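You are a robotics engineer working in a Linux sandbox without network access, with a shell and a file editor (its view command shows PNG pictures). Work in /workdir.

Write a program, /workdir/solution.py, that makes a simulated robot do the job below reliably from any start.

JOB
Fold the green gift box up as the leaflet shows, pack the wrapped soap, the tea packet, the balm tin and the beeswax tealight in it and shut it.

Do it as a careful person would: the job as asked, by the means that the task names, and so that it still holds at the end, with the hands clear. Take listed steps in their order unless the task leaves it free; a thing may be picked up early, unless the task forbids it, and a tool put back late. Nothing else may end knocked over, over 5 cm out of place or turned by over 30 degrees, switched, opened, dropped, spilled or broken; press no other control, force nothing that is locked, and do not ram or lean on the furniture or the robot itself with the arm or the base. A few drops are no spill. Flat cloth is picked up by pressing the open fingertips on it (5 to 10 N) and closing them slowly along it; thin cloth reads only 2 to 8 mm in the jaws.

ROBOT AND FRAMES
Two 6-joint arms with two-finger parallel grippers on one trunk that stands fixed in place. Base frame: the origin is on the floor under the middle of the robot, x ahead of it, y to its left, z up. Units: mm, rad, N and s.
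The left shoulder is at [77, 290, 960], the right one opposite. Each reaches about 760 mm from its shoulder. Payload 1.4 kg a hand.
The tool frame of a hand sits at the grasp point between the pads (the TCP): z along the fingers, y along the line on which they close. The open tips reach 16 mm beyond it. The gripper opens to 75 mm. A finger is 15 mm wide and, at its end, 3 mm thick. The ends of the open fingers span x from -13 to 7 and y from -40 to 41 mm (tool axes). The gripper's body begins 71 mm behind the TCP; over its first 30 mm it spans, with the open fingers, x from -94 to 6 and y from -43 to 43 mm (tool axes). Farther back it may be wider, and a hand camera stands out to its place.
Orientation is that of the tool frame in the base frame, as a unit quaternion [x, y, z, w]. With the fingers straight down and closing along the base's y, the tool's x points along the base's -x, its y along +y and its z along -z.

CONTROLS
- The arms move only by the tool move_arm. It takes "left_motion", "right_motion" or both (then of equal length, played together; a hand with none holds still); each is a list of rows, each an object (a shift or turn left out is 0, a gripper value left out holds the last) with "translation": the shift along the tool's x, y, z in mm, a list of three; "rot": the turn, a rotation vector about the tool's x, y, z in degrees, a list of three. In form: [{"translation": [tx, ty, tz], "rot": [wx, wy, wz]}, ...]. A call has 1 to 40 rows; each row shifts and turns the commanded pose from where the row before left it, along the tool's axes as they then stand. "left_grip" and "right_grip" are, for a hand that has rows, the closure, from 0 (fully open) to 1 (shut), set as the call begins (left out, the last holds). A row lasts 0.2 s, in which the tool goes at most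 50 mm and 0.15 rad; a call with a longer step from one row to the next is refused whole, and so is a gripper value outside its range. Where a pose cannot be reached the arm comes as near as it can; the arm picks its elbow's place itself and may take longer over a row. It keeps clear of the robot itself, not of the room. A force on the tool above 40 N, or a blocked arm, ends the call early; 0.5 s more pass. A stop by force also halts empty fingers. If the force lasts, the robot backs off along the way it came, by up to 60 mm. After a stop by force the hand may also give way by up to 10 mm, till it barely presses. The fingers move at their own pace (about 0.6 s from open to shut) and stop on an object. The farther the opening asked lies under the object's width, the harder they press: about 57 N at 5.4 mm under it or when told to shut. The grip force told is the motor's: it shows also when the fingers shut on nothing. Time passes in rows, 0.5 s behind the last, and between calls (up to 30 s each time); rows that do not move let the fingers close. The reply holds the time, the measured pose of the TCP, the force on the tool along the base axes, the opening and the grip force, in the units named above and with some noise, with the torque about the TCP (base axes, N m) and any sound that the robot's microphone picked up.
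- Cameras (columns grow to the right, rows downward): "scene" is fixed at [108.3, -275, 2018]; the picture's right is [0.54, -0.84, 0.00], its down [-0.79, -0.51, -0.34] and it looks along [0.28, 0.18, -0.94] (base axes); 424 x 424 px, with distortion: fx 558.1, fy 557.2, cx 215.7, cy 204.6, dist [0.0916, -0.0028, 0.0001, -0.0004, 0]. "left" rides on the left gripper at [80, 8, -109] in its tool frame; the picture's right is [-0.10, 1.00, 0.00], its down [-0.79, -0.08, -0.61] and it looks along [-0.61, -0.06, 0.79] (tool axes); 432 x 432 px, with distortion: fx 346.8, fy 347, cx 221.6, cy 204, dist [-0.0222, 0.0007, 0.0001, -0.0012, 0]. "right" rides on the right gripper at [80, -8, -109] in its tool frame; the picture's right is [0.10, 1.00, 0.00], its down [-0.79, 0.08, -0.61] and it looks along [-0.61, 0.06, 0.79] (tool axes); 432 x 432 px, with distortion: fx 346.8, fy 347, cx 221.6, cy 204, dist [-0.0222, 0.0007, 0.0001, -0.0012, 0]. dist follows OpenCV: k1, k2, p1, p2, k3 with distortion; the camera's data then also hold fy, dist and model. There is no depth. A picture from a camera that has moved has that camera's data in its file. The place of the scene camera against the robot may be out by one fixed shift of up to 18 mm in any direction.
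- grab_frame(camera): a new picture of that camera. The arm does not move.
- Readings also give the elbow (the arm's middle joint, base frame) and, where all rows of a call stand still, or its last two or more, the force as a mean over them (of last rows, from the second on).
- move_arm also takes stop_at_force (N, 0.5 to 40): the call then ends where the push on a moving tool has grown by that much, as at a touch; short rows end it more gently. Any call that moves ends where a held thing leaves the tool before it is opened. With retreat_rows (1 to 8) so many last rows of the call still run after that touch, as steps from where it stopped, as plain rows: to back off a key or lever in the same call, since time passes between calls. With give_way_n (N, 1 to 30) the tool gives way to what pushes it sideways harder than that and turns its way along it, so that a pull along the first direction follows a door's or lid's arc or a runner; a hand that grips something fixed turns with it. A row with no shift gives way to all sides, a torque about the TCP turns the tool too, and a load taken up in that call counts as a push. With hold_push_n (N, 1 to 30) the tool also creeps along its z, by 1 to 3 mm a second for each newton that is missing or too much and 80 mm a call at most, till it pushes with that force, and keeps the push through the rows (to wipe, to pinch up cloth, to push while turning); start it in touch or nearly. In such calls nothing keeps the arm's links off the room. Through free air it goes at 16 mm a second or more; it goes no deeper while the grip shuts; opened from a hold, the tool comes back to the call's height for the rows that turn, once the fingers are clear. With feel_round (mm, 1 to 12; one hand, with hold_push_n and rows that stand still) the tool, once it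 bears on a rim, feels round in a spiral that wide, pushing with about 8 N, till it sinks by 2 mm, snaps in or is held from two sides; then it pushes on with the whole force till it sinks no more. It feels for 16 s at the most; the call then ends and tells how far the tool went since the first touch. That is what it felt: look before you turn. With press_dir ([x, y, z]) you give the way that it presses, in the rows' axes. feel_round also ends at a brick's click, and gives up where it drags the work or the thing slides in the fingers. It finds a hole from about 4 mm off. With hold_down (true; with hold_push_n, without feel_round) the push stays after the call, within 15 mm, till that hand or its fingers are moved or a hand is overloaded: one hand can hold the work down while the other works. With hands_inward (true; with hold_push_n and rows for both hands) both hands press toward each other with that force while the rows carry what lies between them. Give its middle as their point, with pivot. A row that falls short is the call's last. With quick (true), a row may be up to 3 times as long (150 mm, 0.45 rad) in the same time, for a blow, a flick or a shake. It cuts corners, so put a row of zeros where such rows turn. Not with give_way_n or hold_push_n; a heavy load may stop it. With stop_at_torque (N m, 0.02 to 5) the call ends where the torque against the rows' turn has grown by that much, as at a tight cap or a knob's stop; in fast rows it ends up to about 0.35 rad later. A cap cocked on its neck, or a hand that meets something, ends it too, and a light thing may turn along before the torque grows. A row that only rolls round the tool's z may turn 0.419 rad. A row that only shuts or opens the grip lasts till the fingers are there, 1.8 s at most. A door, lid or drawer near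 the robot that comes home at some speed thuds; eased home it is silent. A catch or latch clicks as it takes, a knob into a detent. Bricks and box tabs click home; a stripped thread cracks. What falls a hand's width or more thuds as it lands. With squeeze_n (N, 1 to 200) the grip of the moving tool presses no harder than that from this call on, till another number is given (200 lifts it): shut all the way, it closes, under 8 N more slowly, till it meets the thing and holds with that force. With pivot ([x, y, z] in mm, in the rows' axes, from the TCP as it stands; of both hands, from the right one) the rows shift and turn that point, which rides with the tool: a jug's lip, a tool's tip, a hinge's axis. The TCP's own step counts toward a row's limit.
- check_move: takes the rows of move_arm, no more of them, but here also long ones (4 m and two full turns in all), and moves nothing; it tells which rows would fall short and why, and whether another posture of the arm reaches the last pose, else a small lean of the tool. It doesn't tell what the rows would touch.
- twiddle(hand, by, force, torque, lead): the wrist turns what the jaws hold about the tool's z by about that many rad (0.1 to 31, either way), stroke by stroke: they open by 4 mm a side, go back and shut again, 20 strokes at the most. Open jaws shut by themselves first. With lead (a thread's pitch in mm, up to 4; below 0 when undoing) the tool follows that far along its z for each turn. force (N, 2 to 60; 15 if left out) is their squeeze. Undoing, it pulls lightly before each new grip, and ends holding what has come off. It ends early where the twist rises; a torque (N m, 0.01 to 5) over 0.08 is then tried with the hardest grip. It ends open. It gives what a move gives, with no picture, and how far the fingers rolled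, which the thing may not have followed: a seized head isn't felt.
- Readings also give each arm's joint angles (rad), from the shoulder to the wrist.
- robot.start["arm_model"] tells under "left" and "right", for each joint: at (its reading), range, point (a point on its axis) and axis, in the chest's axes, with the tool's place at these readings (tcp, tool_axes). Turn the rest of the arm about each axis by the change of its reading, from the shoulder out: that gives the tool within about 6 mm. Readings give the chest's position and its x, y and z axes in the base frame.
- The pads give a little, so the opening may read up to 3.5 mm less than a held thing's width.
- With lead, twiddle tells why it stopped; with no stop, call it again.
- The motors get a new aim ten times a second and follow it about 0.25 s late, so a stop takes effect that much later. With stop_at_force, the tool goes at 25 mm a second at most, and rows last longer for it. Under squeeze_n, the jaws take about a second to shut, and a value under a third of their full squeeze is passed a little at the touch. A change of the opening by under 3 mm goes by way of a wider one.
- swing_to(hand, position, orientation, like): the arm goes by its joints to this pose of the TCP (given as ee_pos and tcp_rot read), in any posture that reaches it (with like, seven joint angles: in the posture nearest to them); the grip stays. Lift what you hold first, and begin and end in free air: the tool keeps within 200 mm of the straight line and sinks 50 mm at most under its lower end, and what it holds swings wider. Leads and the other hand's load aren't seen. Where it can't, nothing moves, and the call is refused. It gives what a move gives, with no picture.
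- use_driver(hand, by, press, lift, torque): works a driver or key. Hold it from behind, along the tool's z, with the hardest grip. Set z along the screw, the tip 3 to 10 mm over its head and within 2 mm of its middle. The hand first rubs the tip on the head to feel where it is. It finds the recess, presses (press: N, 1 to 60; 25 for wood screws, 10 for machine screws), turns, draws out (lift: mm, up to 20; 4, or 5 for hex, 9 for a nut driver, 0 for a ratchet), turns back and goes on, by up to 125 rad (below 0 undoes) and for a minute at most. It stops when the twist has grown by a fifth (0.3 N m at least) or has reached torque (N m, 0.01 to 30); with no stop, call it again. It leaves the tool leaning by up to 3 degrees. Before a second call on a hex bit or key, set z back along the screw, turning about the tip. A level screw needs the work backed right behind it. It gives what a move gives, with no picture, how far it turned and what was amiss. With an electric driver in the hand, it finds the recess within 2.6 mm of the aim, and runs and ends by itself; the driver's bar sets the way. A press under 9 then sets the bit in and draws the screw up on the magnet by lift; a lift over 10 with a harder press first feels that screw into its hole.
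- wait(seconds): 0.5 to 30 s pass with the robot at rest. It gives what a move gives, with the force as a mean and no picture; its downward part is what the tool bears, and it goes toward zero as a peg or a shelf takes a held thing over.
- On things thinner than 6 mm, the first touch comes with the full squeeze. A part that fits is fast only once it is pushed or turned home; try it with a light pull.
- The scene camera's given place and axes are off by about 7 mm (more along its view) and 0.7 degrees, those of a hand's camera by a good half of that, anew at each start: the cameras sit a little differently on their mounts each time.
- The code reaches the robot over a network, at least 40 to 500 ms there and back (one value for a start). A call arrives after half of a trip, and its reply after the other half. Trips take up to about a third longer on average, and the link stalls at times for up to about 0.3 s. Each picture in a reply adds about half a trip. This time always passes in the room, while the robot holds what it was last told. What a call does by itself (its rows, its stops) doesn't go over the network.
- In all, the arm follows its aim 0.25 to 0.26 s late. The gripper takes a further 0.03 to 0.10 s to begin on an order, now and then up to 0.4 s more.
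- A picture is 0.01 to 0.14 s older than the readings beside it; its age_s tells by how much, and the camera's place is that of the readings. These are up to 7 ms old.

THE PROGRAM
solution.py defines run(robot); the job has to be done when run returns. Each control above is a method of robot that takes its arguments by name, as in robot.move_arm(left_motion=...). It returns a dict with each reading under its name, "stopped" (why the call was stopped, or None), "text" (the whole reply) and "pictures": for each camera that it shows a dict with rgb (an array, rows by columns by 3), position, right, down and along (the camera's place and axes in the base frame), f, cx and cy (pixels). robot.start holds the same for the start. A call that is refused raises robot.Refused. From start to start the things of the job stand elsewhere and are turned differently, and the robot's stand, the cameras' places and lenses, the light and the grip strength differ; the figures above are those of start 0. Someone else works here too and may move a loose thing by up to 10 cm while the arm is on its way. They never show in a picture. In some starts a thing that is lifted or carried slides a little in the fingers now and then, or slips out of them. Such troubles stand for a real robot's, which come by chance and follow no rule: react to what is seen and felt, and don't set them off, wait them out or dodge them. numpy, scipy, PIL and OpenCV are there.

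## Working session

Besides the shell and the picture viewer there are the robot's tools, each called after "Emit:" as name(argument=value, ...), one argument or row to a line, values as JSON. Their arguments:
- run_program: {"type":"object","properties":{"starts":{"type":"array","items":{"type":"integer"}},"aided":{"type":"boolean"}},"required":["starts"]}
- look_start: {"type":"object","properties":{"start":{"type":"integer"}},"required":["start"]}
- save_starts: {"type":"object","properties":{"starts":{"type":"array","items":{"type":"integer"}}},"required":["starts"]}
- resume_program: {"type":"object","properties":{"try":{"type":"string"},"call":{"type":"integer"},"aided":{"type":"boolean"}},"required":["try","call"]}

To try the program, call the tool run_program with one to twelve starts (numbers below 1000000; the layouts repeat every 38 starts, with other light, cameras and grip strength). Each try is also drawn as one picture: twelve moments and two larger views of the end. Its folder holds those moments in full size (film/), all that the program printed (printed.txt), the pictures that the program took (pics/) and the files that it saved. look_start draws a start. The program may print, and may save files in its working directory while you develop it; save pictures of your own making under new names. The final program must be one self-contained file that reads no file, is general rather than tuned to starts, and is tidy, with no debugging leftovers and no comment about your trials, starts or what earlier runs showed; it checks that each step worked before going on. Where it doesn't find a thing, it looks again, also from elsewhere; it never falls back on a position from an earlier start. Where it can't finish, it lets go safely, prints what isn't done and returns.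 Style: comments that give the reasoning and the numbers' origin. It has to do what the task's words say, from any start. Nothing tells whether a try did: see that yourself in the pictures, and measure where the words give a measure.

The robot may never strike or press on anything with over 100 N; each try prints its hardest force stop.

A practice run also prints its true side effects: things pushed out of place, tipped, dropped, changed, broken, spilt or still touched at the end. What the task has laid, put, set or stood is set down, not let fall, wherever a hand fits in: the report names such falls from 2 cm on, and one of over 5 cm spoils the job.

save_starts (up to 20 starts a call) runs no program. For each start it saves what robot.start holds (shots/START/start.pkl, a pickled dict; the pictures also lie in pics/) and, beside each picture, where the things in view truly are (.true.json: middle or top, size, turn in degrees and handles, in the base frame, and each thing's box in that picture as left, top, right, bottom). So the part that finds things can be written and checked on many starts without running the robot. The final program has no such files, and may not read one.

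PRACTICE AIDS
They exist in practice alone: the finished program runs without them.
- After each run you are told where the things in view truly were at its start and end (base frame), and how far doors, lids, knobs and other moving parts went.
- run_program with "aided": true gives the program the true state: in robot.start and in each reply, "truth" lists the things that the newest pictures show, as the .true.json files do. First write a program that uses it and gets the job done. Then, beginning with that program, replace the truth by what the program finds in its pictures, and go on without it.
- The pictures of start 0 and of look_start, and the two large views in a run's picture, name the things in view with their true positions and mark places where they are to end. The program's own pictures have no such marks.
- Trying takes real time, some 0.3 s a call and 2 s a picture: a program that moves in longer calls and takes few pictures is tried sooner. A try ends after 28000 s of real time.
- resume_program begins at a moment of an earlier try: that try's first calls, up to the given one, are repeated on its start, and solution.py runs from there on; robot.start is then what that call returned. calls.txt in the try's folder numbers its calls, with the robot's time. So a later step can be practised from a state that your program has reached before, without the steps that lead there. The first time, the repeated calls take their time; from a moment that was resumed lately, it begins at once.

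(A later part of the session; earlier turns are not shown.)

```bash
cd /workdir; cat src/i_fold.py
```

```text
# ---------------------------------------------------------------- folding

# A crease that has been bent to an angle springs back to 0.62 of what lay beyond 13 degrees.
# So each panel is folded well past the upright, and then stands by itself.
def rest_angle(bent_to):
    return 0.62 * (bent_to - 13)


# For each kind of panel: its length from the crease, the moment at which that
# crease yields (N mm), and where along the crease a hand may work.
FOLDS = {'side': (49.6, 170, (0, -35, 35)), 'wing': (42, 150, (0, -15, 15)), 'flap': (41.5, 200, (0, -35, 35)),
         'top': (55.3, 220, (0,)), 'front': (50.5, 230, (0,))}
FLIPS = (1, -1)  # the two ways round that the hand can be


def straddle(out, flip, lean, tilt):
    """Fingers down and closing along `out`; lean turns the tool about that line, tilt lifts the outer finger."""
    upright = np.column_stack([cross(EZ, flip * out), flip * out, -EZ])
    return turn(cross(out, EZ) * tilt * DEG) @ turn(out * lean * DEG) @ upright


def hold_spots(box, name):
    """Where the card can be held down while a panel is worked, as (need, x, y, z).

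    The need (N) keeps the box from sliding, at a friction of 0.5, and from lifting behind the finger.
    """
    if name.startswith('wing'):
        spots = [(18, -32 * PANELS[name][2][0], y) for y in (140, 165, 195, 225)]
    elif name.startswith('side'):
        spots = [(18, x, y) for x in (-45, 0, 45) for y in (-50, 0, 50)] + [(23, 0, 95), (23, 0, -95)]
    elif name == 'top':
        spots = [(15, 0, 0), (15, 0, 25), (18, 0, 95), (20, 0, 140)]
    elif name == 'front':
        spots = [(15, x, y) for x in (-35, 0, 35) for y in (-10, 5, 20)]
    elif name == 'inner':
        spots = [(14, 0, 30), (18, 0, 95), (19, 0, 110)]
    elif name == 'back':
        spots = [(1100 / (69 + y), x, y) for x in (-20, 0, 20) for y in (-20, -5, 10)]
    elif is_locked(box):
        return [(10, x, -65, 53) for x in (-50, 0, 50)] + [(10, x, -20, CARD) for x in (-40, 40)]
    else:
        spots = [(10, 0, y) for y in (10, 95, -95, 170, 220)]
    return [(*spot, CARD) for spot in spots if lies_flat(box, spot[2])]


def lies_flat(box, y):
    """Whether the card's middle strip lies on the table at y."""
    return all(box.angles[name] < 6 for name, beyond in (('front', y < -69), ('back', y > 69), ('lid', y > 118)) if beyond)


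def is_locked(box):
    return box.angles['front'] > 82 and box.bend('top') > 160


class PanelStep(Step):
    """A step that turns a panel about a crease that lies on the table."""

    def __init__(self, box, name):
        super().__init__(box, name)
        self.length, self.moment, self.spots = FOLDS[name.rstrip('+-')]
        self.crease, self.out, self.along = self.box.crease(name)
        self.start = self.box.bend(name)

    def axes_and_corner(self, flip, lean, tilt):
        return straddle(self.out, flip, lean, tilt), low_corner(straddle(self.out, flip, lean, 0))


class Lever(PanelStep):
    """Lever a flat panel up with one hand: one fingertip pins the card, the other grips the panel's edge and rises."""

    def __init__(self, box, name):
        super().__init__(box, name)
        self.opening, play = (75, 4.5) if self.length > 45 else (70, 6.5)
        self.pin = self.crease * [1, 1, 0] - self.out * (self.opening + 1.5 - self.length * cos(self.start) - play)
        self.result = {name: 53 if name == 'flap' else 20}
        self.footing = [self.pin]
        ways = list(product(self.spots, FLIPS, (0, 15, -15, 25, -25, 35, -35)))
        keys = [[self.pose(way, 0), self.pose(way, 28, opening=62), self.pose(way, 0, 50)] for way in ways]
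        self.work = Part(ways, [0.1 * abs(lean) + 0.05 * abs(spot) for spot, _, lean in ways], keys, 70,
                         self.box.cloud([name]), need=24)

    def pose(self, way, tilt, height=0, force=0, opening=None):
        spot, flip, lean = way
        axes, corner = self.axes_and_corner(flip, lean, tilt)
        point = [corner, -flip * ((opening or self.opening) / 2 + 1.5), 16]
        return Pose(self.pin + self.along * spot + EZ * (CARD + height), axes, point, -EZ * force)

    def perform(self, rig, plan):
        way = plan.way
        level = -np.arcsin(CARD / self.opening) / DEG - 0.3  # both tips down: one on the card, one on the table
        hand, _ = self.take_up(rig, plan, self.pose(way, level, 50), self.opening)
        hand.glide(self.pose(way, level, 8))
        hand.settle(self.pose(way, level, 6))
        state = (level, 24, self.opening)  # tilt, force, opening
        hand.play([self.pose(way, level, height) for height in (4, 2, 0, -2, -3)]
                  + [self.pose(way, level, 0, 24 * share) for share in (0.25, 0.5, 0.75, 1, 1)])

        def rock(tilt, force=24, opening=None, grip=None, pace=3, **options):
            nonlocal state
            goal = (tilt, force, opening or hand.arm.opening)
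            steps = blend(state, goal, int(max(3, abs(tilt - state[0]) / pace)))
            hand.play([self.pose(way, tilt, 0, force, opening) for tilt, force, opening in steps], grip, **options)
            state = goal
            dbg_at(rig, 'rock %.0f op %.1f' % (tilt, hand.arm.opening), self.name)  #DBG

        # Take the weight off the outer finger, or friction keeps it from closing.
        for _ in range(4):
            pin = self.pose(way, level).point + [0, way[1] * 1.5, 0]
            lever = hand.arm.where(ZERO) - hand.arm.where(pin)
            if (hand.arm.torque + cross(lever, hand.arm.force) / 1000) @ rig.box.axes @ self.along < 0.6:
                break
            level += 0.5
            rock(level)
        # Each stroke takes the panel a little farther.
        for stroke, top in enumerate((22, 28, 28, 28)):
            rock(level, opening=hand.arm.opening - 6, grip=0, squeeze_n=13)
            rock(level)
            rock(top)
            slipped = hand.arm.opening < self.length - 6
            state = (top, 24, hand.arm.opening)
            rock(top, opening=self.opening, grip=self.opening, squeeze_n=200)
            if slipped or stroke == 3:
                break
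            rock(level, 20, pace=4)
            crept = hand.where(self.pose(way, level).point) - self.pose(way, level).place
            self.pin = self.pin + 0.7 * crept * [1, 1, 0]
        hand.play([self.pose(way, top, 0, 24 * share) for share in (0.6, 0.3, 0)]
                  + [self.pose(way, top, height) for height in (10, 30, 50, 70)])


class Overfold(PanelStep):
    """Push a panel up and over with the shut fingertips, while the other hand holds the card down."""

    def __init__(self, box, name, end):
        super().__init__(box, name)
        self.end, self.flat = end, self.start < 7
        self.depth = min(11, self.length * sin(self.start) - 1)  # of the fingertips below the panel's edge
        self.before = self.tip(self.start, self.depth) + [14, 1]
        kin = ['front', 'top', 'inner', 'tab+', 'tab-'] if name in ('top', 'front') else [name]
        self.result = {name: rest_angle(end)}
        if name == 'top':
            self.result = {'front': box.angles['front'], 'top': rest_angle(end), 'inner': 0}
        elif name == 'front':
            self.result['top'] = 72
        elif name.startswith('side'):  # its ears catch on the base as it goes over
            self.result.update({ear + name[-1]: box.angles[ear + name[-1]] or -15 for ear in ('front ear', 'back ear')})
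        if self.start < 20:
            self.footing = [self.crease + self.out * (self.length + 20) + self.along * spot for spot in self.spots]
        angles = [self.start, max(self.start, 60), min(100, end), end]
        ways = list(product(self.spots, FLIPS, (0, 15, -15, 30, -30), (-10, -3, 4, 10) if self.flat else (-20, -10, -3, 6)))
        places = [self.before + [0, 50], self.before] + [self.tip(angle, self.depth) for angle in angles[1:]]
        self.work = Part(ways, [0.04 * abs(spot) + 0.1 * abs(lean) + 0.2 * abs(tilt + 5) for spot, _, lean, tilt in ways],
                         [[self.pose(way, place) for place in places] for way in ways], 0, self.box.cloud(kin), shortlist=60)
        self.help = holding(hold_spots(box, name), np.vstack([self.box.bent({name: angle}).cloud() for angle in angles]))

    def tip(self, angle, depth):
        """Where the fingertips are, out from the crease and above it, with the panel at an angle."""
        if angle <= 90:
            return np.array([self.length * cos(angle) + 1, self.length * sin(angle) - depth])
        return (self.length - 11) * np.array([cos(angle - 2.5), sin(angle - 2.5)])

    def pose(self, way, place, force=ZERO):
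        spot, flip, lean, tilt = way
        axes, corner = self.axes_and_corner(flip, lean, tilt)
        return Pose(self.crease + self.along * spot + self.out * place[0] + EZ * place[1], axes, [corner, -2 * flip, 16], force)

    def slant(self, way, spots):
        """How far the line from a hold to the panel's edge runs askew."""
        line = self.crease + self.along * way[0] + self.out * self.length - spots
        return line @ self.along / (line @ self.out)

    def mismatch(self, way, other_ways):
        # The box swivels about a hold that is out of line with the push.
        return 60 * np.maximum(0, np.abs(self.slant(way, np.array([spot for spot, _ in other_ways]))) - 0.12)

    def perform(self, rig, plan):
        way, start, depth = plan.way, self.start, self.depth
        lift = self.moment / self.length
        outward = self.out + self.along * self.slant(way, np.array(plan.other_way[0]))

        def radial(angle):
            return outward * cos(angle) + EZ * sin(angle)

        hand, hold = self.take_up(rig, plan, self.pose(way, self.before + [0, 50]), 0)
        hand.glide(self.pose(way, self.before + [0, 4]))
        hand.settle(self.pose(way, self.before + [0, 3]), 2.5)
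        if self.flat:
            if not any(self.raise_edge(hand, way, radial) for _ in range(3)):
                raise Trouble('the fingers slip off the edge of the ' + self.name)
            start, depth = 13, self.length * sin(13) - 1

        def push(angle):
            force = radial(angle + 90) * lift * min(1, (angle - start) / 20) - radial(angle) * 4.5 * np.clip((85 - angle) / 45, 0, 1)
            return self.pose(way, self.tip(angle, depth), force)

        hand.glide(self.pose(way, self.tip(start, depth)), 5)
        poses = [self.pose(way, self.tip(start, depth), -self.out * force) for force in (1.5, 3, 4.5, 4.5)]
        angle = start
        for goal in sorted({min(goal, self.end) for goal in (65, 100, 130, 180) if goal > start}):
            hand.play(poses + [push(a) for a in blend(angle, goal, int((goal - angle) / 7) + 1)])
            angle, poses = goal, []
            if angle > 70:
                hand.settle(push(angle), *((1.5, 5) if angle == self.end else (4, 1)))
            dbg_at(rig, 'push %d %s' % (angle, hand.where(push(angle).point) - push(angle).place), self.name)  #DBG
        # Follow the panel back as it springs, so that it does not flick the box about.
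        hand.untrim()
        hand.play([self.pose(way, self.tip(angle - back, depth), radial(angle - back + 90) * lift * max(0, 1 - back / 50))
                   for back in range(5, 70, 10)]
                  + [self.pose(way, self.tip(angle - 70, depth) + [8, height]) for height in (20, 45)])
        hold.release()

    def raise_edge(self, hand, way, radial):
        """Press on a flat panel's edge, and take it up by friction until it stays open enough to get under."""
        length, top = self.length, 55 if self.name == 'top' else 40
        lift = self.moment / length
        squeeze = max(6.5, lift / 0.7 + 1)  # the pads hold on card at a friction of about 0.8

        def tip():
            offset = hand.where(self.pose(way, ZERO).point) - self.crease
            return np.array([offset @ self.out, offset[2]])

        approach = ((10, 0), (7, 1), (4, 2), (1, 2), (1, 4), (1, squeeze), (1, squeeze))
        hand.play([self.pose(way, [length + 10, z]) for z in (1, -1, -3)]
                  + [self.pose(way, [length + gap, -1.5], -EZ * 4 - radial(0) * force) for gap, force in approach])
        felt = np.array([tip()[0] - length - 1, 0])  # where the edge truly is
        hand.play([self.pose(way, self.tip(angle, 1.5) + felt, radial(angle + 90) * lift * min(1, angle / 12) - radial(angle) * squeeze)
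                   for angle in [*range(0, top + 1, 4), top]])
        on_arc = abs(np.linalg.norm(tip() - felt) - length) < 6
        dbg_at(hand.rig, 'edge %.1f lifted %s %s' % (felt[0], tip() - felt, on_arc), self.name)  #DBG
        edge = self.tip(top, 1.5)
        away = self.pose(way, edge + [22, 0])
        hand.play([self.pose(way, edge + felt, radial(top + 90) * lift * f - radial(top) * squeeze * f * f) for f in (0.6, 0.3, 0)]
                  + [self.pose(way, edge + [10, 0]), away] + away.line_to(self.pose(way, [length + 12, 3]), 10))
        hand.settle(self.pose(way, [length + 12, 2]), 2)
        return on_arc


class FoldEar(Step):
    """Pinch an ear of a standing side from above, and swing it in about its upright crease."""

    def __init__(self, box, name, end):
        super().__init__(box, name)
        self.side, self.start, self.end = PANELS[name][0], box.angles[name], end
        self.result = {self.side: box.angles[self.side], name: rest_angle(end - 3)}
        angles = np.linspace(self.start, end, 6)
        ways = list(product(FLIPS, (0, 12, 24, 36, -12, -24), (-30, 10, 25)))
        keys = [[self.pose(way, self.start, 50), *(self.pose(way, angle) for angle in angles), self.pose(way, 85, 50)] for way in ways]
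        self.work = Part(ways, [0.1 * abs(lean) + 0.1 * max(ahead - self.start, 0) for _, lean, ahead in ways],
                         keys, 20, self.box.cloud([name]))
        self.help = holding(hold_spots(box, name), np.vstack([self.box.bent({name: angle}).cloud() for angle in angles]))

    def pose(self, way, angle, back=0):
        """lean is within the ear's plane; to spare the wrist's range, the hand may begin turned ahead of the ear."""
        flip, lean, ahead = way
        up, out = EX * PANELS[self.side][2][0], EY * PANELS[self.name][2][1]
        axes, origin = self.box.bent({self.side: 88, self.name: angle}).frame(self.name)
        fingers, across = -(up * cos(lean) + out * sin(lean)), flip * (out * cos(lean) - up * sin(lean))
        tool = spin(up[0] * out[1] * max(ahead - angle, 0)) @ axes @ np.column_stack([across, cross(fingers, across), fingers])
        pinch = up * 116 + out * (111 if flip > 0 else 102) + EZ * CARD / 2
        return Pose(origin + axes @ pinch - tool[:, 2] * back, tool)

    def perform(self, rig, plan):
        way, angle = plan.way, self.start
        hand, hold = self.take_up(rig, plan, self.pose(way, angle, 50), 45)
        hand.settle(self.pose(way, angle, 35), 3)
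        hand.glide(self.pose(way, angle), 10)
        hand.settle(self.pose(way, angle), 2)
        hand.play([self.pose(way, angle)] * 4, 0, squeeze_n=40)
        dbg_at(rig, 'pinched %.1f' % hand.arm.opening, self.name)  #DBG
        if not 1 < hand.arm.opening < 6:
            raise Trouble('the %s is not in the fingers' % self.name)
        for goal in (45, 90, self.end):
            if goal > angle + 10:
                hand.play([self.pose(way, a) for a in blend(angle, goal, int((goal - angle) / 6) + 1)])
                angle = goal
                hand.settle(self.pose(way, angle), 3, 2 if angle == self.end else 1)
        dbg_at(rig, 'swung', self.name, self.side)  #DBG
        hand.untrim()
        hand.play([self.pose(way, a) for a in np.arange(angle - 6, 87, -6)])
        hand.play([self.pose(way, 88, back) for back in (0, 0, 0, 10, 25, 45, 60)], 22, squeeze_n=200)
        hold.release()


class RollIn(PanelStep):
    """Stand the front wall up, roll the inner wall down over the ears, and squeeze its tabs into the slots.

    One open hand does it all: its outer finger backs the front wall, its inner one works the inner wall.
    """

    LOCKED = {'side+': 90, 'side-': 90, 'front ear+': 90, 'front ear-': 90, 'front': 89, 'top': 88, 'inner': 92}

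    def __init__(self, box):
        super().__init__(box, 'front')
        self.result = self.LOCKED
        self.before = self.tip(self.start) + [24, 0]
        ways = list(product(FLIPS, (0, 15, -15, 25, -25)))
        places = [self.before + [0, 70], self.before, self.tip(self.start), self.tip(60), self.tip(90)]
        keys = [[self.pose(way, place) for place in places] + [self.pose(way, [2, 12], 0)] for way in ways]
        self.work = Part(ways, [0.1 * abs(lean) for _, lean in ways], keys, 50, self.box.cloud(family('front')))
        self.help = holding(hold_spots(box, 'inner'), self.box.cloud())

    def tip(self, angle):
        """The outer fingertip against the front wall, a little under its top."""
        height = np.interp(angle, [min(self.start, 80), 90], [self.length * sin(min(self.start, 60)) - 8, 38])
        return np.array([(height * cos(angle) + 1.5) / sin(angle), height])

    def pose(self, way, place, tilt=33, opening=JAWS, force=ZERO):
        axes, corner = self.axes_and_corner(*way, -tilt)
        return Pose(self.crease + self.out * place[0] + EZ * place[1], axes, [corner, way[0] * opening / 2, 16], force)

    def perform(self, rig, plan):
        way, out = plan.way, self.out

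        def push(angle):
            share = (angle - self.start) / max(90 - self.start, 1)
            return self.pose(way, self.tip(angle), force=(-out - EZ * (angle - self.start) / 100) * 6.5 * share)

        def inner_tip():
            return hand.where([0, -way[0] * hand.arm.opening / 2, 16])[2] - self.crease[2]

        hand, hold = self.take_up(rig, plan, self.pose(way, self.before + [0, 70]), JAWS)
        hand.glide(self.pose(way, self.before))
        hand.settle(self.pose(way, self.before), 2.5)
        hand.glide(self.pose(way, self.tip(self.start)), 5)
        hand.play([push(angle) for angle in blend(self.start, 90, 8)])
        hand.settle(push(90), 2)
        dbg_at(rig, 'upright', 'front', 'top', 'inner', 'front ear+', 'front ear-', 'side+', 'side-')  #DBG
        # With the jaws at 36 mm the inner finger lies on the inner wall, with leverage to spare.
        width, height = 36, self.tip(90)[1]
        hand.play([self.pose(way, [1, height], 33, JAWS + (width - JAWS) * f, -out * 6.5 - EZ * 2) for f in (0.2, 0.55, 0.9, 1, 1)], width)
        if hand.arm.opening > width + 4:
            raise Trouble('the inner wall has caught between the fingers')
        hand.untrim()
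        force, tilt, last = 3, 33, inner_tip()
        for _ in range(14):
            force, tilt = min(force + 2.5, 20), max(0, tilt - 8)
            aim = np.clip(last - 12 - width * sin(tilt), 12, height)
            hand.play([self.pose(way, [1, aim], tilt, width, -out * 3 - EZ * force)] * 3)
            force -= 2.5 * (inner_tip() < last - 4)  # no harder while it gives
            last = inner_tip()
            dbg_at(rig, 'down %.0f N tip %.0f' % (force, last), 'front', 'top', 'inner', 'front ear+', 'front ear-')  #DBG
            if last < 17:
                break
        else:
            raise Trouble('the inner wall does not go down')
        # The two walls together are 9 mm thick.
        hand.play([self.pose(way, [1.5, 12], 0, width + (9 - width) * f) for f in (0.15, 0.4, 0.65, 0.9, 1, 1, 1)], 0, squeeze_n=25)
        hand.play([self.pose(way, [1.5, 12], 0, 9)] * 4, 0, squeeze_n=200)
        dbg_at(rig, 'squeezed %.1f' % hand.arm.opening, 'front', 'top', 'inner')  #DBG
        hand.play([self.pose(way, [1.5 + 8 * f, 12], 0, 9 + 16 * f) for f in (0.5, 1, 1)], 25)
        dbg_at(rig, 'opened', 'front', 'top', 'inner')  #DBG
        hand.play([self.pose(way, [9.5, z], 0, 25) for z in (25, 45, 70, 90)])
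        hold.release()


LEANS = list(product(FLIPS, (0, 15, -15, 30, -30)))


def outside(box, name, y, **angles):
    """The middle of a panel's outer face at y of the blank, with these creases bent."""
    return box.bent(angles).on(name, [0, y, -1])


class StandBack(Step):
    """Lift the lid by its flap, go under it with the shut fingers, and push the back wall upright."""

    def __init__(self, box):
        super().__init__(box, 'back')
        self.back, self.lid = box.angles['back'], box.angles['lid']
        self.flat = self.back + self.lid < 14
        self.result = {'back': 42, 'lid': 5}
        keys = [[self.under(way, 0, 90), self.under(way, 0), self.under(way, 0.5), self.under(way, 1)]
                + [self.at_flap(way, 0, 40), self.at_flap(way, 1)] * self.flat for way in LEANS]
        self.work = Part(LEANS, [0.1 * abs(lean) for _, lean in LEANS], keys, 0, self.box.cloud(family('back')))
        self.help = holding(hold_spots(box, 'back'), np.vstack([self.box.bent(self.raised(f)).cloud() for f in (0, 0.5, 1)]))

    def raised(self, f):
        back, lid = (10, 8) if self.flat else (self.back, self.lid)
        return {'back': back + (93 - back) * f, 'lid': lid + (20 - lid) * min(1, 2 * f)}

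    def under(self, way, f, away=0, force=ZERO):
        place = outside(self.box, 'lid', 165 - 25 * min(1, 2 * f), **self.raised(f)) + (EY + 0.1 * EZ) * away
        return Pose(place, straddle(EY, *way, 10 * f - 62), force=force)

    def at_flap(self, way, f, away=0, force=ZERO):
        place = outside(self.box, 'flap', 256, back=self.back + (32 - self.back) * f, lid=self.lid + (20 - self.lid) * f)
        return Pose(place + EY * away, straddle(EY, *way, -55), force=force)

    def perform(self, rig, plan):
        way = plan.way
        first = self.at_flap(way, 0, 45) if self.flat else self.under(way, 0, 160)
        hand, hold = self.take_up(rig, plan, first.moved(EZ * 50), 0)
        hand.glide(first)
        if self.flat:
            def lifting(f):
                along, up = EY * cos(52 * f) + EZ * sin(52 * f), EZ * cos(52 * f) - EY * sin(52 * f)
                return self.at_flap(way, f, 0, up * 1.5 * min(1, 4 * f) - along * 3.5)

            # Once lifted, the lid stays some 25 mm off the table at its end.
            hand.settle(self.at_flap(way, 0, 40), 2.5)
            hand.glide(self.at_flap(way, 0), 8)
            hand.play([lifting(f) for f in [*np.linspace(0, 1, 14), 1, 1]])
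            dbg_at(rig, 'lifted', 'back', 'lid', 'flap')  #DBG
            hand.play([lifting(f) for f in (0.85, 0.7, 0.55, 0.45)] + [self.at_flap(way, 0.4, away) for away in (10, 25, 45)])
            hand.glide(self.under(way, 0, 125))
            dbg_at(rig, 'behind', 'back', 'lid', 'flap')  #DBG

        def push(f):
            return self.under(way, f, 0, (EZ * (1 - f) - EY * (0.3 + f)) * 3)

        hand.glide(self.under(way, 0, 70))
        hand.play([self.under(way, 0.25 * f, (70 + 30 * f) * (1 - f)) for f in np.linspace(0, 1, 9)]
                  + [push(f) for f in blend(0.25, 1, 14)])
        hand.settle(push(1), 3, 2)
        dbg_at(rig, 'up', 'back', 'lid', 'flap')  #DBG
        hand.untrim()
        hand.play([self.under(way, f) for f in (0.85, 0.7, 0.55, 0.45)] + [self.under(way, 0.4, away) for away in (20, 45, 70, 100)])
        hold.release()


class Shut(Step):
    """One open hand brings the lid over from behind; the other braces the box and tucks the flap in."""

    meetings = {0: 3, 1: 4}

    def __init__(self, box):
        super().__init__(box, 'lid')
        self.back, self.lid, self.flap = (box.angles[name] for name in ('back', 'lid', 'flap'))
        self.result = {'back': 90, 'lid': 92, 'flap': 86}
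        costs, cloud = [0.2 * abs(lean) for _, lean in LEANS], ZERO[None]
        self.work = Part(LEANS, costs, [[self.behind(way, self.back, self.lid, 85, 48, away=away) for away in (50, 0)]
                                        + [self.behind(way, 90, 15, 85, 48)] + [self.astride(way, lid) for lid in (63, 76, 90)]
                                        for way in LEANS], JAWS, cloud)
        self.help = Part(LEANS, costs, [[self.tuck(way, *key) for key in ((-55, 58, 4), (-53, 40, 12), (-71, 45, 35), (-105, 80, 0))]
                                        for way in LEANS], 0, cloud)

    def behind(self, way, back, lid, reach, tilt, forward=0, down=0, brace=0, away=0):
        """The upper fingertip on the lid, reach mm from its crease; the lower one may push the back wall with brace."""
        place = outside(self.box, 'lid', 118 + reach, back=back, lid=lid) + (EY + 0.3 * EZ) * away
        return Pose(place, straddle(EY, *way, -tilt), [0, -way[0] * 38.5, 16], -EY * forward - EZ * down,
                    (np.array([0, way[0] * 37.5, 16]), -EY * brace))

    def astride(self, way, lid, down=3.5, brace=0):
        """The upper fingertip on the lid, and the lower one behind the upright back wall, 39 mm up."""
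        def span(reach):
            return outside(self.box, 'lid', 118 + reach, back=90, lid=lid) - [0, 71, 39]

        reach = brentq(lambda r: np.linalg.norm(span(r)) - 76, 40, 90)
        return self.behind(way, 90, lid, reach, np.arctan2(span(reach)[2], -span(reach)[1]) / DEG, 0, down, brace)

    def tuck(self, way, y, z, tilt, push=0, down=0):
        return Pose([0, y, z], straddle(EY, *way, tilt), [0, way[0] * 3, 16], EY * push - EZ * down)

    def flap_edge(self, flap):
        """y and z for fingertips that reach 12 mm below the flap's edge, with the lid at 63 degrees."""
        return outside(self.box, 'flap', 287.5, back=90, lid=63, flap=flap)[1:] - [0, 12]

    def perform(self, rig, plan):
        way, front = plan.way, plan.other_way
        start = self.behind(way, self.back, self.lid, 85, 48, away=50)
        goals = {plan.hand: start.moved(EZ * 20), OTHER[plan.hand]: self.tuck(front, -100, 80, 35)}
        rig.travel({name: goal.within(rig.box) for name, goal in goals.items()}, {plan.hand: JAWS, OTHER[plan.hand]: 0})
        confirm_box(rig, OTHER[plan.hand])
        closer, tucker = (Hand(rig, name, rig.box) for name in goals)

        def both(steps):
            play_together(dict(zip((closer, tucker), zip(*steps))))
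            dbg_at(rig, 'upper %s tuck %s' % (closer.where([0, -way[0] * 38.5, 16])[1:], tucker.where([0, front[0] * 3, 16])[1:]), 'back', 'lid', 'flap')  #DBG

        def folding(flap):
            force, f = min(6, 2 + (flap - self.flap) / 7), (flap - self.flap) / (108 - self.flap)
            return self.astride(way, 63, 3, force), self.tuck(front, *self.flap_edge(flap), 4 * f, force)

        tucker.glide(self.tuck(front, -76, 45, 35))
        tucker.settle(self.tuck(front, -72, 45, 35), 2)
        closer.glide(self.behind(way, self.back, self.lid, 85, 48))
        # The back wall comes up against the ears, and then the lid folds over; the front is braced meanwhile.
        both([(self.behind(way, back, lid, 85, 48, 1.5 * f, 1.5 * f), self.tuck(front, -71, 45, 35, f))
              for back, lid, f in blend((self.back, self.lid, 0), (90, 15, 1), 10)])
        both([(self.behind(way, 90, lid, reach, tilt, 2, down), self.tuck(front, -71, 45, 35, 2))
              for lid, reach, tilt, down in blend((15, 85, 48, 2), (42, 72, 42, 3.5), 7)])
        tucker.untrim()
        both([(self.behind(way, 90, 42, 72, 42, forward, 3.5), self.tuck(front, y, z, tilt))
              for forward, y, z, tilt in blend((1, -71, 45, 35), (0, -115, 70, 25), 4)])
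        both([(self.astride(way, lid), self.tuck(front, -115, z, tilt)) for lid, z, tilt in blend((45, 70, 25), (63, 80, 0), 6)])
        # With the lid at 63 degrees, the flap's edge clears the front wall as it is folded under.
        y, z = self.flap_edge(self.flap)
        settle_together({closer: self.astride(way, 63), tucker: self.tuck(front, y - 12, z, 0)}, 2, 3)
        both([(self.astride(way, 63, 3.5, force), self.tuck(front, y - gap, z, 0, force)) for gap, force in ((8, 0), (4, 0), (0, 1), (0, 2))])
        both([folding(flap) for flap in blend(self.flap, (self.flap + 108) / 2, 5)])
        both([folding(flap) for flap in blend((self.flap + 108) / 2, 108, 5)])
        settle_together(dict(zip((closer, tucker), folding(108))), 2, 3)
        # The fingers guide the flap down behind the front wall, and slip out as the lid comes home.
        both([(self.astride(way, lid, down, 5), self.tuck(front, y, z, tilt, 5, 1))
              for lid, down, y, z, tilt in blend((63, 3, *self.flap_edge(108), 4), (75, 7, -52, 36, 12), 7)])
        both([(self.astride(way, lid, down, force), self.tuck(front, y, z, 12, force))
              for lid, down, force, y, z in blend((75, 9, 5, -52, 36), (82, 13, 2, -57, 50), 5)])
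        both([(self.astride(way, lid, 13, force), self.tuck(front, y, z, 12))
              for lid, force, y, z in blend((82, 2, -57, 50), (86, 0, -100, 90), 5)])
        closer.untrim()
        closer.play([self.astride(way, 90, down) for down in (12, 13, 13, 13)])
        closer.play([self.astride(way, 90, down) for down in (10, 5, 0)]
                    + [self.astride(way, 90).moved((EZ + EY / 3) * z) for z in (5, 12, 25, 45, 70, 100)])
```

```bash
cd /workdir; cat /tmp/p1.py; cat /tmp/lib.py; grep -n "def drag" -A75 dev/skills.py; cat /tmp/fake.py
```

```text
exec(open('/tmp/lib.py').read())
def dbg(*a): pass
class RB: start=pickle.load(open('/workdir/shots/19/start.pkl','rb'))
rig=Rig(RB);rig.room.near,rig.room.right=150,-600;rig.room.set_heights(0*rig.room.heights+np.where(rig.room.grid[...,0]>950,100,0))
B=Box([400,-100],0);S=[]
def add(s):
    global B;S.append(s);B=B.bent(s.result)
t=time.time()
for n in('side+','side-'): add(Overfold(B,n,152))
for n in('front ear+','front ear-'): add(FoldEar(B,n,150))
for n in('back ear+','back ear-'): add(FoldEar(B,n,165))
add(Overfold(B,'top',155));add(Overfold(B,'front',90));add(RollIn(B))
for n in('wing+','wing-'): add(Lever(B,n));add(Overfold(B,n,158))
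add(Lever(B,'flap'));add(StandBack(B));add(Shut(B))
print('build',time.time()-t)
xs=range(260,561,60);ys=range(-280,121,50);yaws=(-30,0,30);part=int(sys.argv[1]);R={}
for k,s in enumerate(S):
    if k%2!=part: continue
    t=time.time()
    R[k]=s.label,np.array([[[s.plan(rig,[Box([x,y],w)],[]).score for y in ys] for w in yaws] for x in xs])
    print(s.label,'%.3f s'%((time.time()-t)/R[k][1].size),flush=True)
pickle.dump(R,open(f'/tmp/p1_{part}.pkl','wb'))
import os;os.environ['OMP_NUM_THREADS']='1'
import sys,glob,json,pickle,time
from PIL import Image
for f in sorted(glob.glob('/workdir/src/[a-y]_*.py')): exec(compile(open(f).read(),f,'exec'))
np.set_printoptions(precision=2,suppress=True,linewidth=200)
def grid(ims,cols,out='/tmp/m.png'):
    h=max(i.shape[0] for i in ims);w=max(i.shape[1] for i in ims)
    W=np.zeros((h*((len(ims)+cols-1)//cols),w*cols,3),np.uint8)
    for k,i in enumerate(ims): W[(k//cols)*h:(k//cols)*h+i.shape[0],(k%cols)*w:(k%cols)*w+i.shape[1]]=i
    Image.fromarray(W).save(out)
def oldviews(run,start=None):
    L=pickle.load(open(f'/workdir/runs/{run}/log.pkl','rb'))
    st=dict(L[0]['r'],pictures=L[0]['pics']) if start is None else pickle.load(open(f'/workdir/shots/{start}/start.pkl','rb'))
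    A={h:Arm(h,st) for h in HANDS};V=[];C={h:Camera(A[h],st['pictures'][h]) for h in HANDS}
    for l in L[1:]:
        if 'left_ee_pos' in l['r']:
            for h in HANDS: A[h].read(l['r']);A[h].command=l['qc'][h]
        h=l['tag'][5:]
        if h in HANDS: v=View(C[h],l['pics'][h],A[OTHER[h]].balls_now());v.n=l['n'];v.truth={t['name']:t for t in l['r'].get('truth',[])};V.append(v)
    return A,V
def overlay(v,box,k=1):
    im=v.rgb.copy();im[v.unknown>0]=im[v.unknown>0]*.6+[0,0,90];im=cv2.resize(im.astype(np.uint8),None,fx=k,fy=k,interpolation=cv2.INTER_CUBIC)
    for n,p in PLATES.items():
        P=box.on(n,p.corners+EZ*CARD)
        if ((P-v.p)@v.axes[:,2]).min()>20: cv2.polylines(im,[(((v.project(P)+.5)*k-.5)*8).astype(np.int32)],True,(255,0,255),1,cv2.LINE_AA,3)
    return im[::-1,::-1]
121:def drag(b,xy,yaw,N=8):
122-    B=b.box;dy=(yaw-B.yaw+180)%360-180;d=np.r_[xy,TABLE]-B.p;at=lambda k:Box(B.p+d*k,B.yaw+dy*k,B.ang)
123-    spot=lambda k,y:at(k).at(0,y,3)
124-    def W(h,k,o,z=0,F=None,lead=0):
125-        y,pit,roll=o;t=spot(k,y);w=t-b.arm[h].o;R=down(pit,np.arctan2(w[1],w[0])/D,roll);return tipat(t+EZ*z+lead,R,[corner(R),0,16],F)
126-    ys={1:(150,190,225),-1:(-95,-30,20) if B.ang['front']<5 else (-15,15)};best=(-99,)
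127-    for end in(1,-1):
128-        S=[]
129-        for h,e in zip(HANDS,(end,-end)):
130-            opts=[(y,pit,roll) for y in ys[e] for pit in(5,20,35,45) for roll in(0,45,-45,90,-90)]
131-            T=[Poses(b.arm[h],[[W(h,k,o),W(h,k,o,50)] for o in opts],0) for k in(0,.5,1)]
132-            m=np.min([t.margin(at(k).cloud()) for t,k in zip(T,(0,.5,1))],0);v=np.minimum(m,15)-[o[1]*.2+abs(o[2])*.01 for o in opts]
133-            S.append([(v[i],opts[i],[np.c_[t.c[i,0],t.r] for t in T]) for i in np.argsort(-v)[:20]])
134-        for v0,o0,c0 in S[0]:
135-            for v1,o1,c1 in S[1]:
136-                if min(v0,v1)>best[0]: best=max(best,(min(v0,v1,min(map(gap,c0,c1))-45),o0,o1))
137-    print('drag',best)
138-    if best[0]<-15: raise Trouble('no way to drag')
139-    O=dict(zip(HANDS,best[1:]));lead={h:np.zeros(3) for h in HANDS}
140-    for h in HANDS:
141-        if b.room(h,[b.arm[h].rough(*W(h,0,O[h],60))[0]],0,None,b.arm[OTHER[h]].now())<10: b.travel(OTHER[h])
142-        b.travel(h,*W(h,0,O[h],60),g=1)
143-    def both(steps):
144-        F=lambda h,k:unit(spot(k+.01,O[h][0])-spot(k,O[h][0])+1e-6)*N*.5
145-        b.playq({h:[b.arm[h].target(*W(h,k,O[h],z,F(h,k)*pull-EZ*N*f,lead[h]*pull)) for k,z,f,pull in steps] for h in HANDS})
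146-    def miss(h,k):
147-        p,R=b.arm[h].pose();return (spot(k,O[h][0])-p-R@W(h,k,O[h],0,EZ)[3])*[1,1,0]
148-    both([(0,z,0,0) for z in(46,34,22,14,8,4,1,-2)]+[(0,0,f,0) for f in(.4,.8,1)]);e0={h:miss(h,0) for h in HANDS}
149-    n=int(max(np.linalg.norm(spot(1,o[0])-spot(0,o[0])) for o in O.values())/6)+2;ks=np.arange(n+1)/n
150-    for part in [ks[i:i+10] for i in range(0,n+1,10)]+[[1,1,1]]*3:
151-        both([(k,0,1,1) for k in part]);err={h:miss(h,part[-1])-e0[h] for h in HANDS};print('  drag',err)
152-        if part[-1]==1 and max(np.linalg.norm(e) for e in err.values())<6: break
153-        for h in HANDS: lead[h]=np.clip(lead[h]+err[h]*.7,-30,30)
154-    both([(1,0,f,f*f) for f in(.7,.4,.1)]+[(1,z,0,0) for z in(10,30,50,70)]);B.place(xy,yaw)
155-def roll_in(b):
156-    B=b.box;c,u,_=B.crease('front');t0=B.ang['front'];L=50.5
157-    def W(v,o,lean=33,op=75,F=None):
158-        sg,ln=o;R=straddle(u,sg,ln,-lean)
159-        return tipat(c+u*v[0]+EZ*v[1],R,[corner(straddle(u,sg,ln,0)),sg*op/2,16],F)
160-    z0=L*np.sin(t0*D)-8
161-    def tip(th):
162-        z=z0+(38-z0)*(th-t0)/(90-t0);return np.array([z/np.tan(th*D)+1.5/np.sin(th*D),z])
163-    pre=tip(t0)+[24,0]
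164-    work=[(abs(ln)*.1,[W(pre+[0,70],o),W(pre,o),W(tip(t0),o),W(tip(60),o),W(tip(90),o),W([2,12],o,0)],o) for sg in(1,-1) for ln in(0,15,-15,25,-25) for o in[(sg,ln)]]
165-    h,o,t,R=pair(b,work,50,hold_points(B,'roll'),B.cloud(['front','top','inner']),B.cloud());A=b.arm[h]
166-    def say(tag):
167-        p,R=A.pose();f=[p+R@[0,k*o[0]*A.op/2,16]-c for k in(1,-1)];print('  %d %s O %.0f/%.0f I %.0f/%.0f op %.1f'%(b.n,tag,f[0]@u,f[0][2],f[1]@u,f[1][2],A.op),b.angs('front','top','inner','fear+','fear-','back'),[x for x in b.last['text'].split('\n') if 'sound' in x or 'hear' in x or 'click' in x])
168-    press(b,OTHER[h],t,R);b.travel(h,*W(pre+[0,70],o),g=0);b.grab(h);b.go(h,*W(pre,o),step=12);b.settle(h,W(pre,o),2.5);say('pre')
169-    push=lambda th:W(tip(th),o,F=(-u-EZ*(th-t0)/100)*6.5*(th-t0)/(90-t0))
170-    b.play(h,b.line(h,*W(tip(t0),o),step=5));th=t0;say('touch')
171-    for goal in(65,90):
172-        b.play(h,[push(x) for x in np.linspace(th,goal,2+int((goal-th)/7))[1:]]);th=goal
173-        if th>70: b.settle(h,push(th),2,3)
174-        say('up %d'%th)
175-    b.grab('scene');z0=tip(90)[1];op=36
176-    b.play(h,[W([1,z0],o,33,75+(op-75)*f,-u*6.5-EZ*2) for f in(.2,.55,.9,1,1)],1-op/75);say('narrowed')
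177-    if A.op>op+4: raise Trouble('caught')
178-    def low():
179-        p,R=A.pose();return (p+R@[0,-o[0]*A.op/2,16]-c)[2]
180-    A.bias[:]=0;N=3;ln=33;z=low()
181-    for k in range(14):
182-        N=min(N+2.5,22);ln=max(0,ln-8);za=max(12,min(z0,z-12-op*np.sin(ln*D)))
183-        b.play(h,[W([1,za],o,ln,op,-u*3-EZ*N)]*3);zn=low();say('down N %.0f'%N)
184-        if zn<z-4: N-=2.5
185-        z=zn
186-        if z<17: break
187-    else: raise Trouble('stuck')
188-    b.grab(h)
189-    A.bias[:]=0;b.play(h,[W([1.5,12],o,0,op+(9-op)*f) for f in(.15,.4,.65,.9,1,1,1)],1,squeeze_n=25);say('squeezed');b.grab(h)
190-    b.play(h,[W([1.5,12],o,0,9)]*4,1,squeeze_n=200);say('hard')
191-    b.play(h,[W([1.5+8*f,12],o,0,9+16*f) for f in(.5,1,1)],1-25/75);say('opened');b.play(h,[W([9.5,z],o,0,25) for z in(25,45,70,90)]);unpress(b,OTHER[h])
192-
193-def plane(B,name):
194-    c,u,_=B.crease(name);return c,u,np.cross(u,EZ)
195-def raise_lid(b):
196-    """the flap, pinched, takes the lid up and round the back crease"""
# dry run: checks reach and clearances only
import sys,pickle,glob,json,time
import numpy as np
from scipy.spatial.transform import Rotation as Rot
src=open('/workdir/solution.py').read();G={};exec(src,G)
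st=int(sys.argv[1]);d=pickle.load(open(f'/workdir/shots/{st}/start.pkl','rb'))
if G.get('RESUME'): d=pickle.load(open('/tmp/resume.pkl','rb'))
d['truth']=[];d['stopped']=None;d['text']=''
P={h:G['fk'](h,np.array(G['RESUME']['arms'][h][0]) if G.get('RESUME') else np.array(d[h+'_joint angles'])[G['JI']]) for h in('left','right')};N=[0];rig=[]
class R:
    start=d
    class Refused(Exception): pass
    def move_arm(s,**k):
        N[0]+=1;b=rig[0]
        for h in P:
            if h+'_grip' in k: d[h+'_opening']=max(75*(1-k[h+'_grip']),60 if k.get('squeeze_n',200)<30 else 0)
            if h+'_motion' in k:
                q=b.arm[h].qd;qq=np.zeros(7);qq[G['JI']]=q;d[h+'_joint angles']=qq.tolist();p,Rm=G['fk'](h,q);d[h+'_ee_pos']=p.tolist();d[h+'_tcp_rot']=Rot.from_matrix(Rm).as_quat().tolist()
                for r in k[h+'_motion']: assert np.linalg.norm(r['translation'])<=50 and np.linalg.norm(r['rot'])*G['D']<=0.15
        return d
    def grab_frame(s,**k): return d
    def swing_to(s,**k): return d
    def wait(s,**k): return d
Rig=G['Rig'];i0=Rig.__init__
def init(s,*a,**k): i0(s,*a,**k);rig.append(s)
Rig.__init__=init;Rig.save=lambda s:None;Rig.know=lambda *a:None;Rig.settle_all=lambda *a,**k:None
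def after(f,fn):
    g=G[f]
    def w(b,n=None,*a,**k):
        r=g(b,n,*a,**k) if n else g(b,*a,**k);fn(b.box.ang,n);return r
    G[f]=w
after('overfold',lambda a,n:a.update({n:47 if n=='front' else 86,**({'fear'+n[-1]:-20,'bear'+n[-1]:-20} if n[0]=='s' else {})}));after('ear',lambda a,n:a.update({n:88}))
exec(open('/workdir/dev/fakex.py').read())
t=time.time();G['run'](R());print('calls',N[0],'cpu %.0f'%(time.time()-t))
```

```bash
cd /workdir; cat > /tmp/p2.py <<'E'
import pickle, numpy as np, cv2
R={}
for i in (0,1): R.update(pickle.load(open('/tmp/p1_%d.pkl'%i,'rb')))
rows=[]
for k in sorted(R):
    label,a=R[k]
    tiles=[]
    for j in range(3):
        t=np.zeros((a.shape[0]*22+16,a.shape[2]*26+8,3),np.uint8)
        for x in range(a.shape[0]):
            for y in range(a.shape[2]):
                v=a[x,j,y]; f=np.clip((v+15)/28,0,1)
                col=(60,int(60+195*f),int(255-195*f))
                X=(a.shape[2]-1-y)*26; Y=16+(a.shape[0]-1-x)*22
                cv2.rectangle(t,(X,Y),(X+25,Y+21),col,-1); cv2.putText(t,'%d'%round(v),(X+1,Y+15),0,0.36,(0,0,0),1)
        cv2.putText(t,'%s yaw %d'%(label,(j-1)*30),(0,12),0,0.4,(255,255,255),1)
        tiles.append(t)
    rows.append(np.hstack(tiles))
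n=len(rows)//2
cv2.imwrite('/tmp/maps.png',np.hstack([np.vstack(rows[:n]),np.vstack(rows[n:])]))
E
python3 /tmp/p2.py
```

```text
(no output)
```

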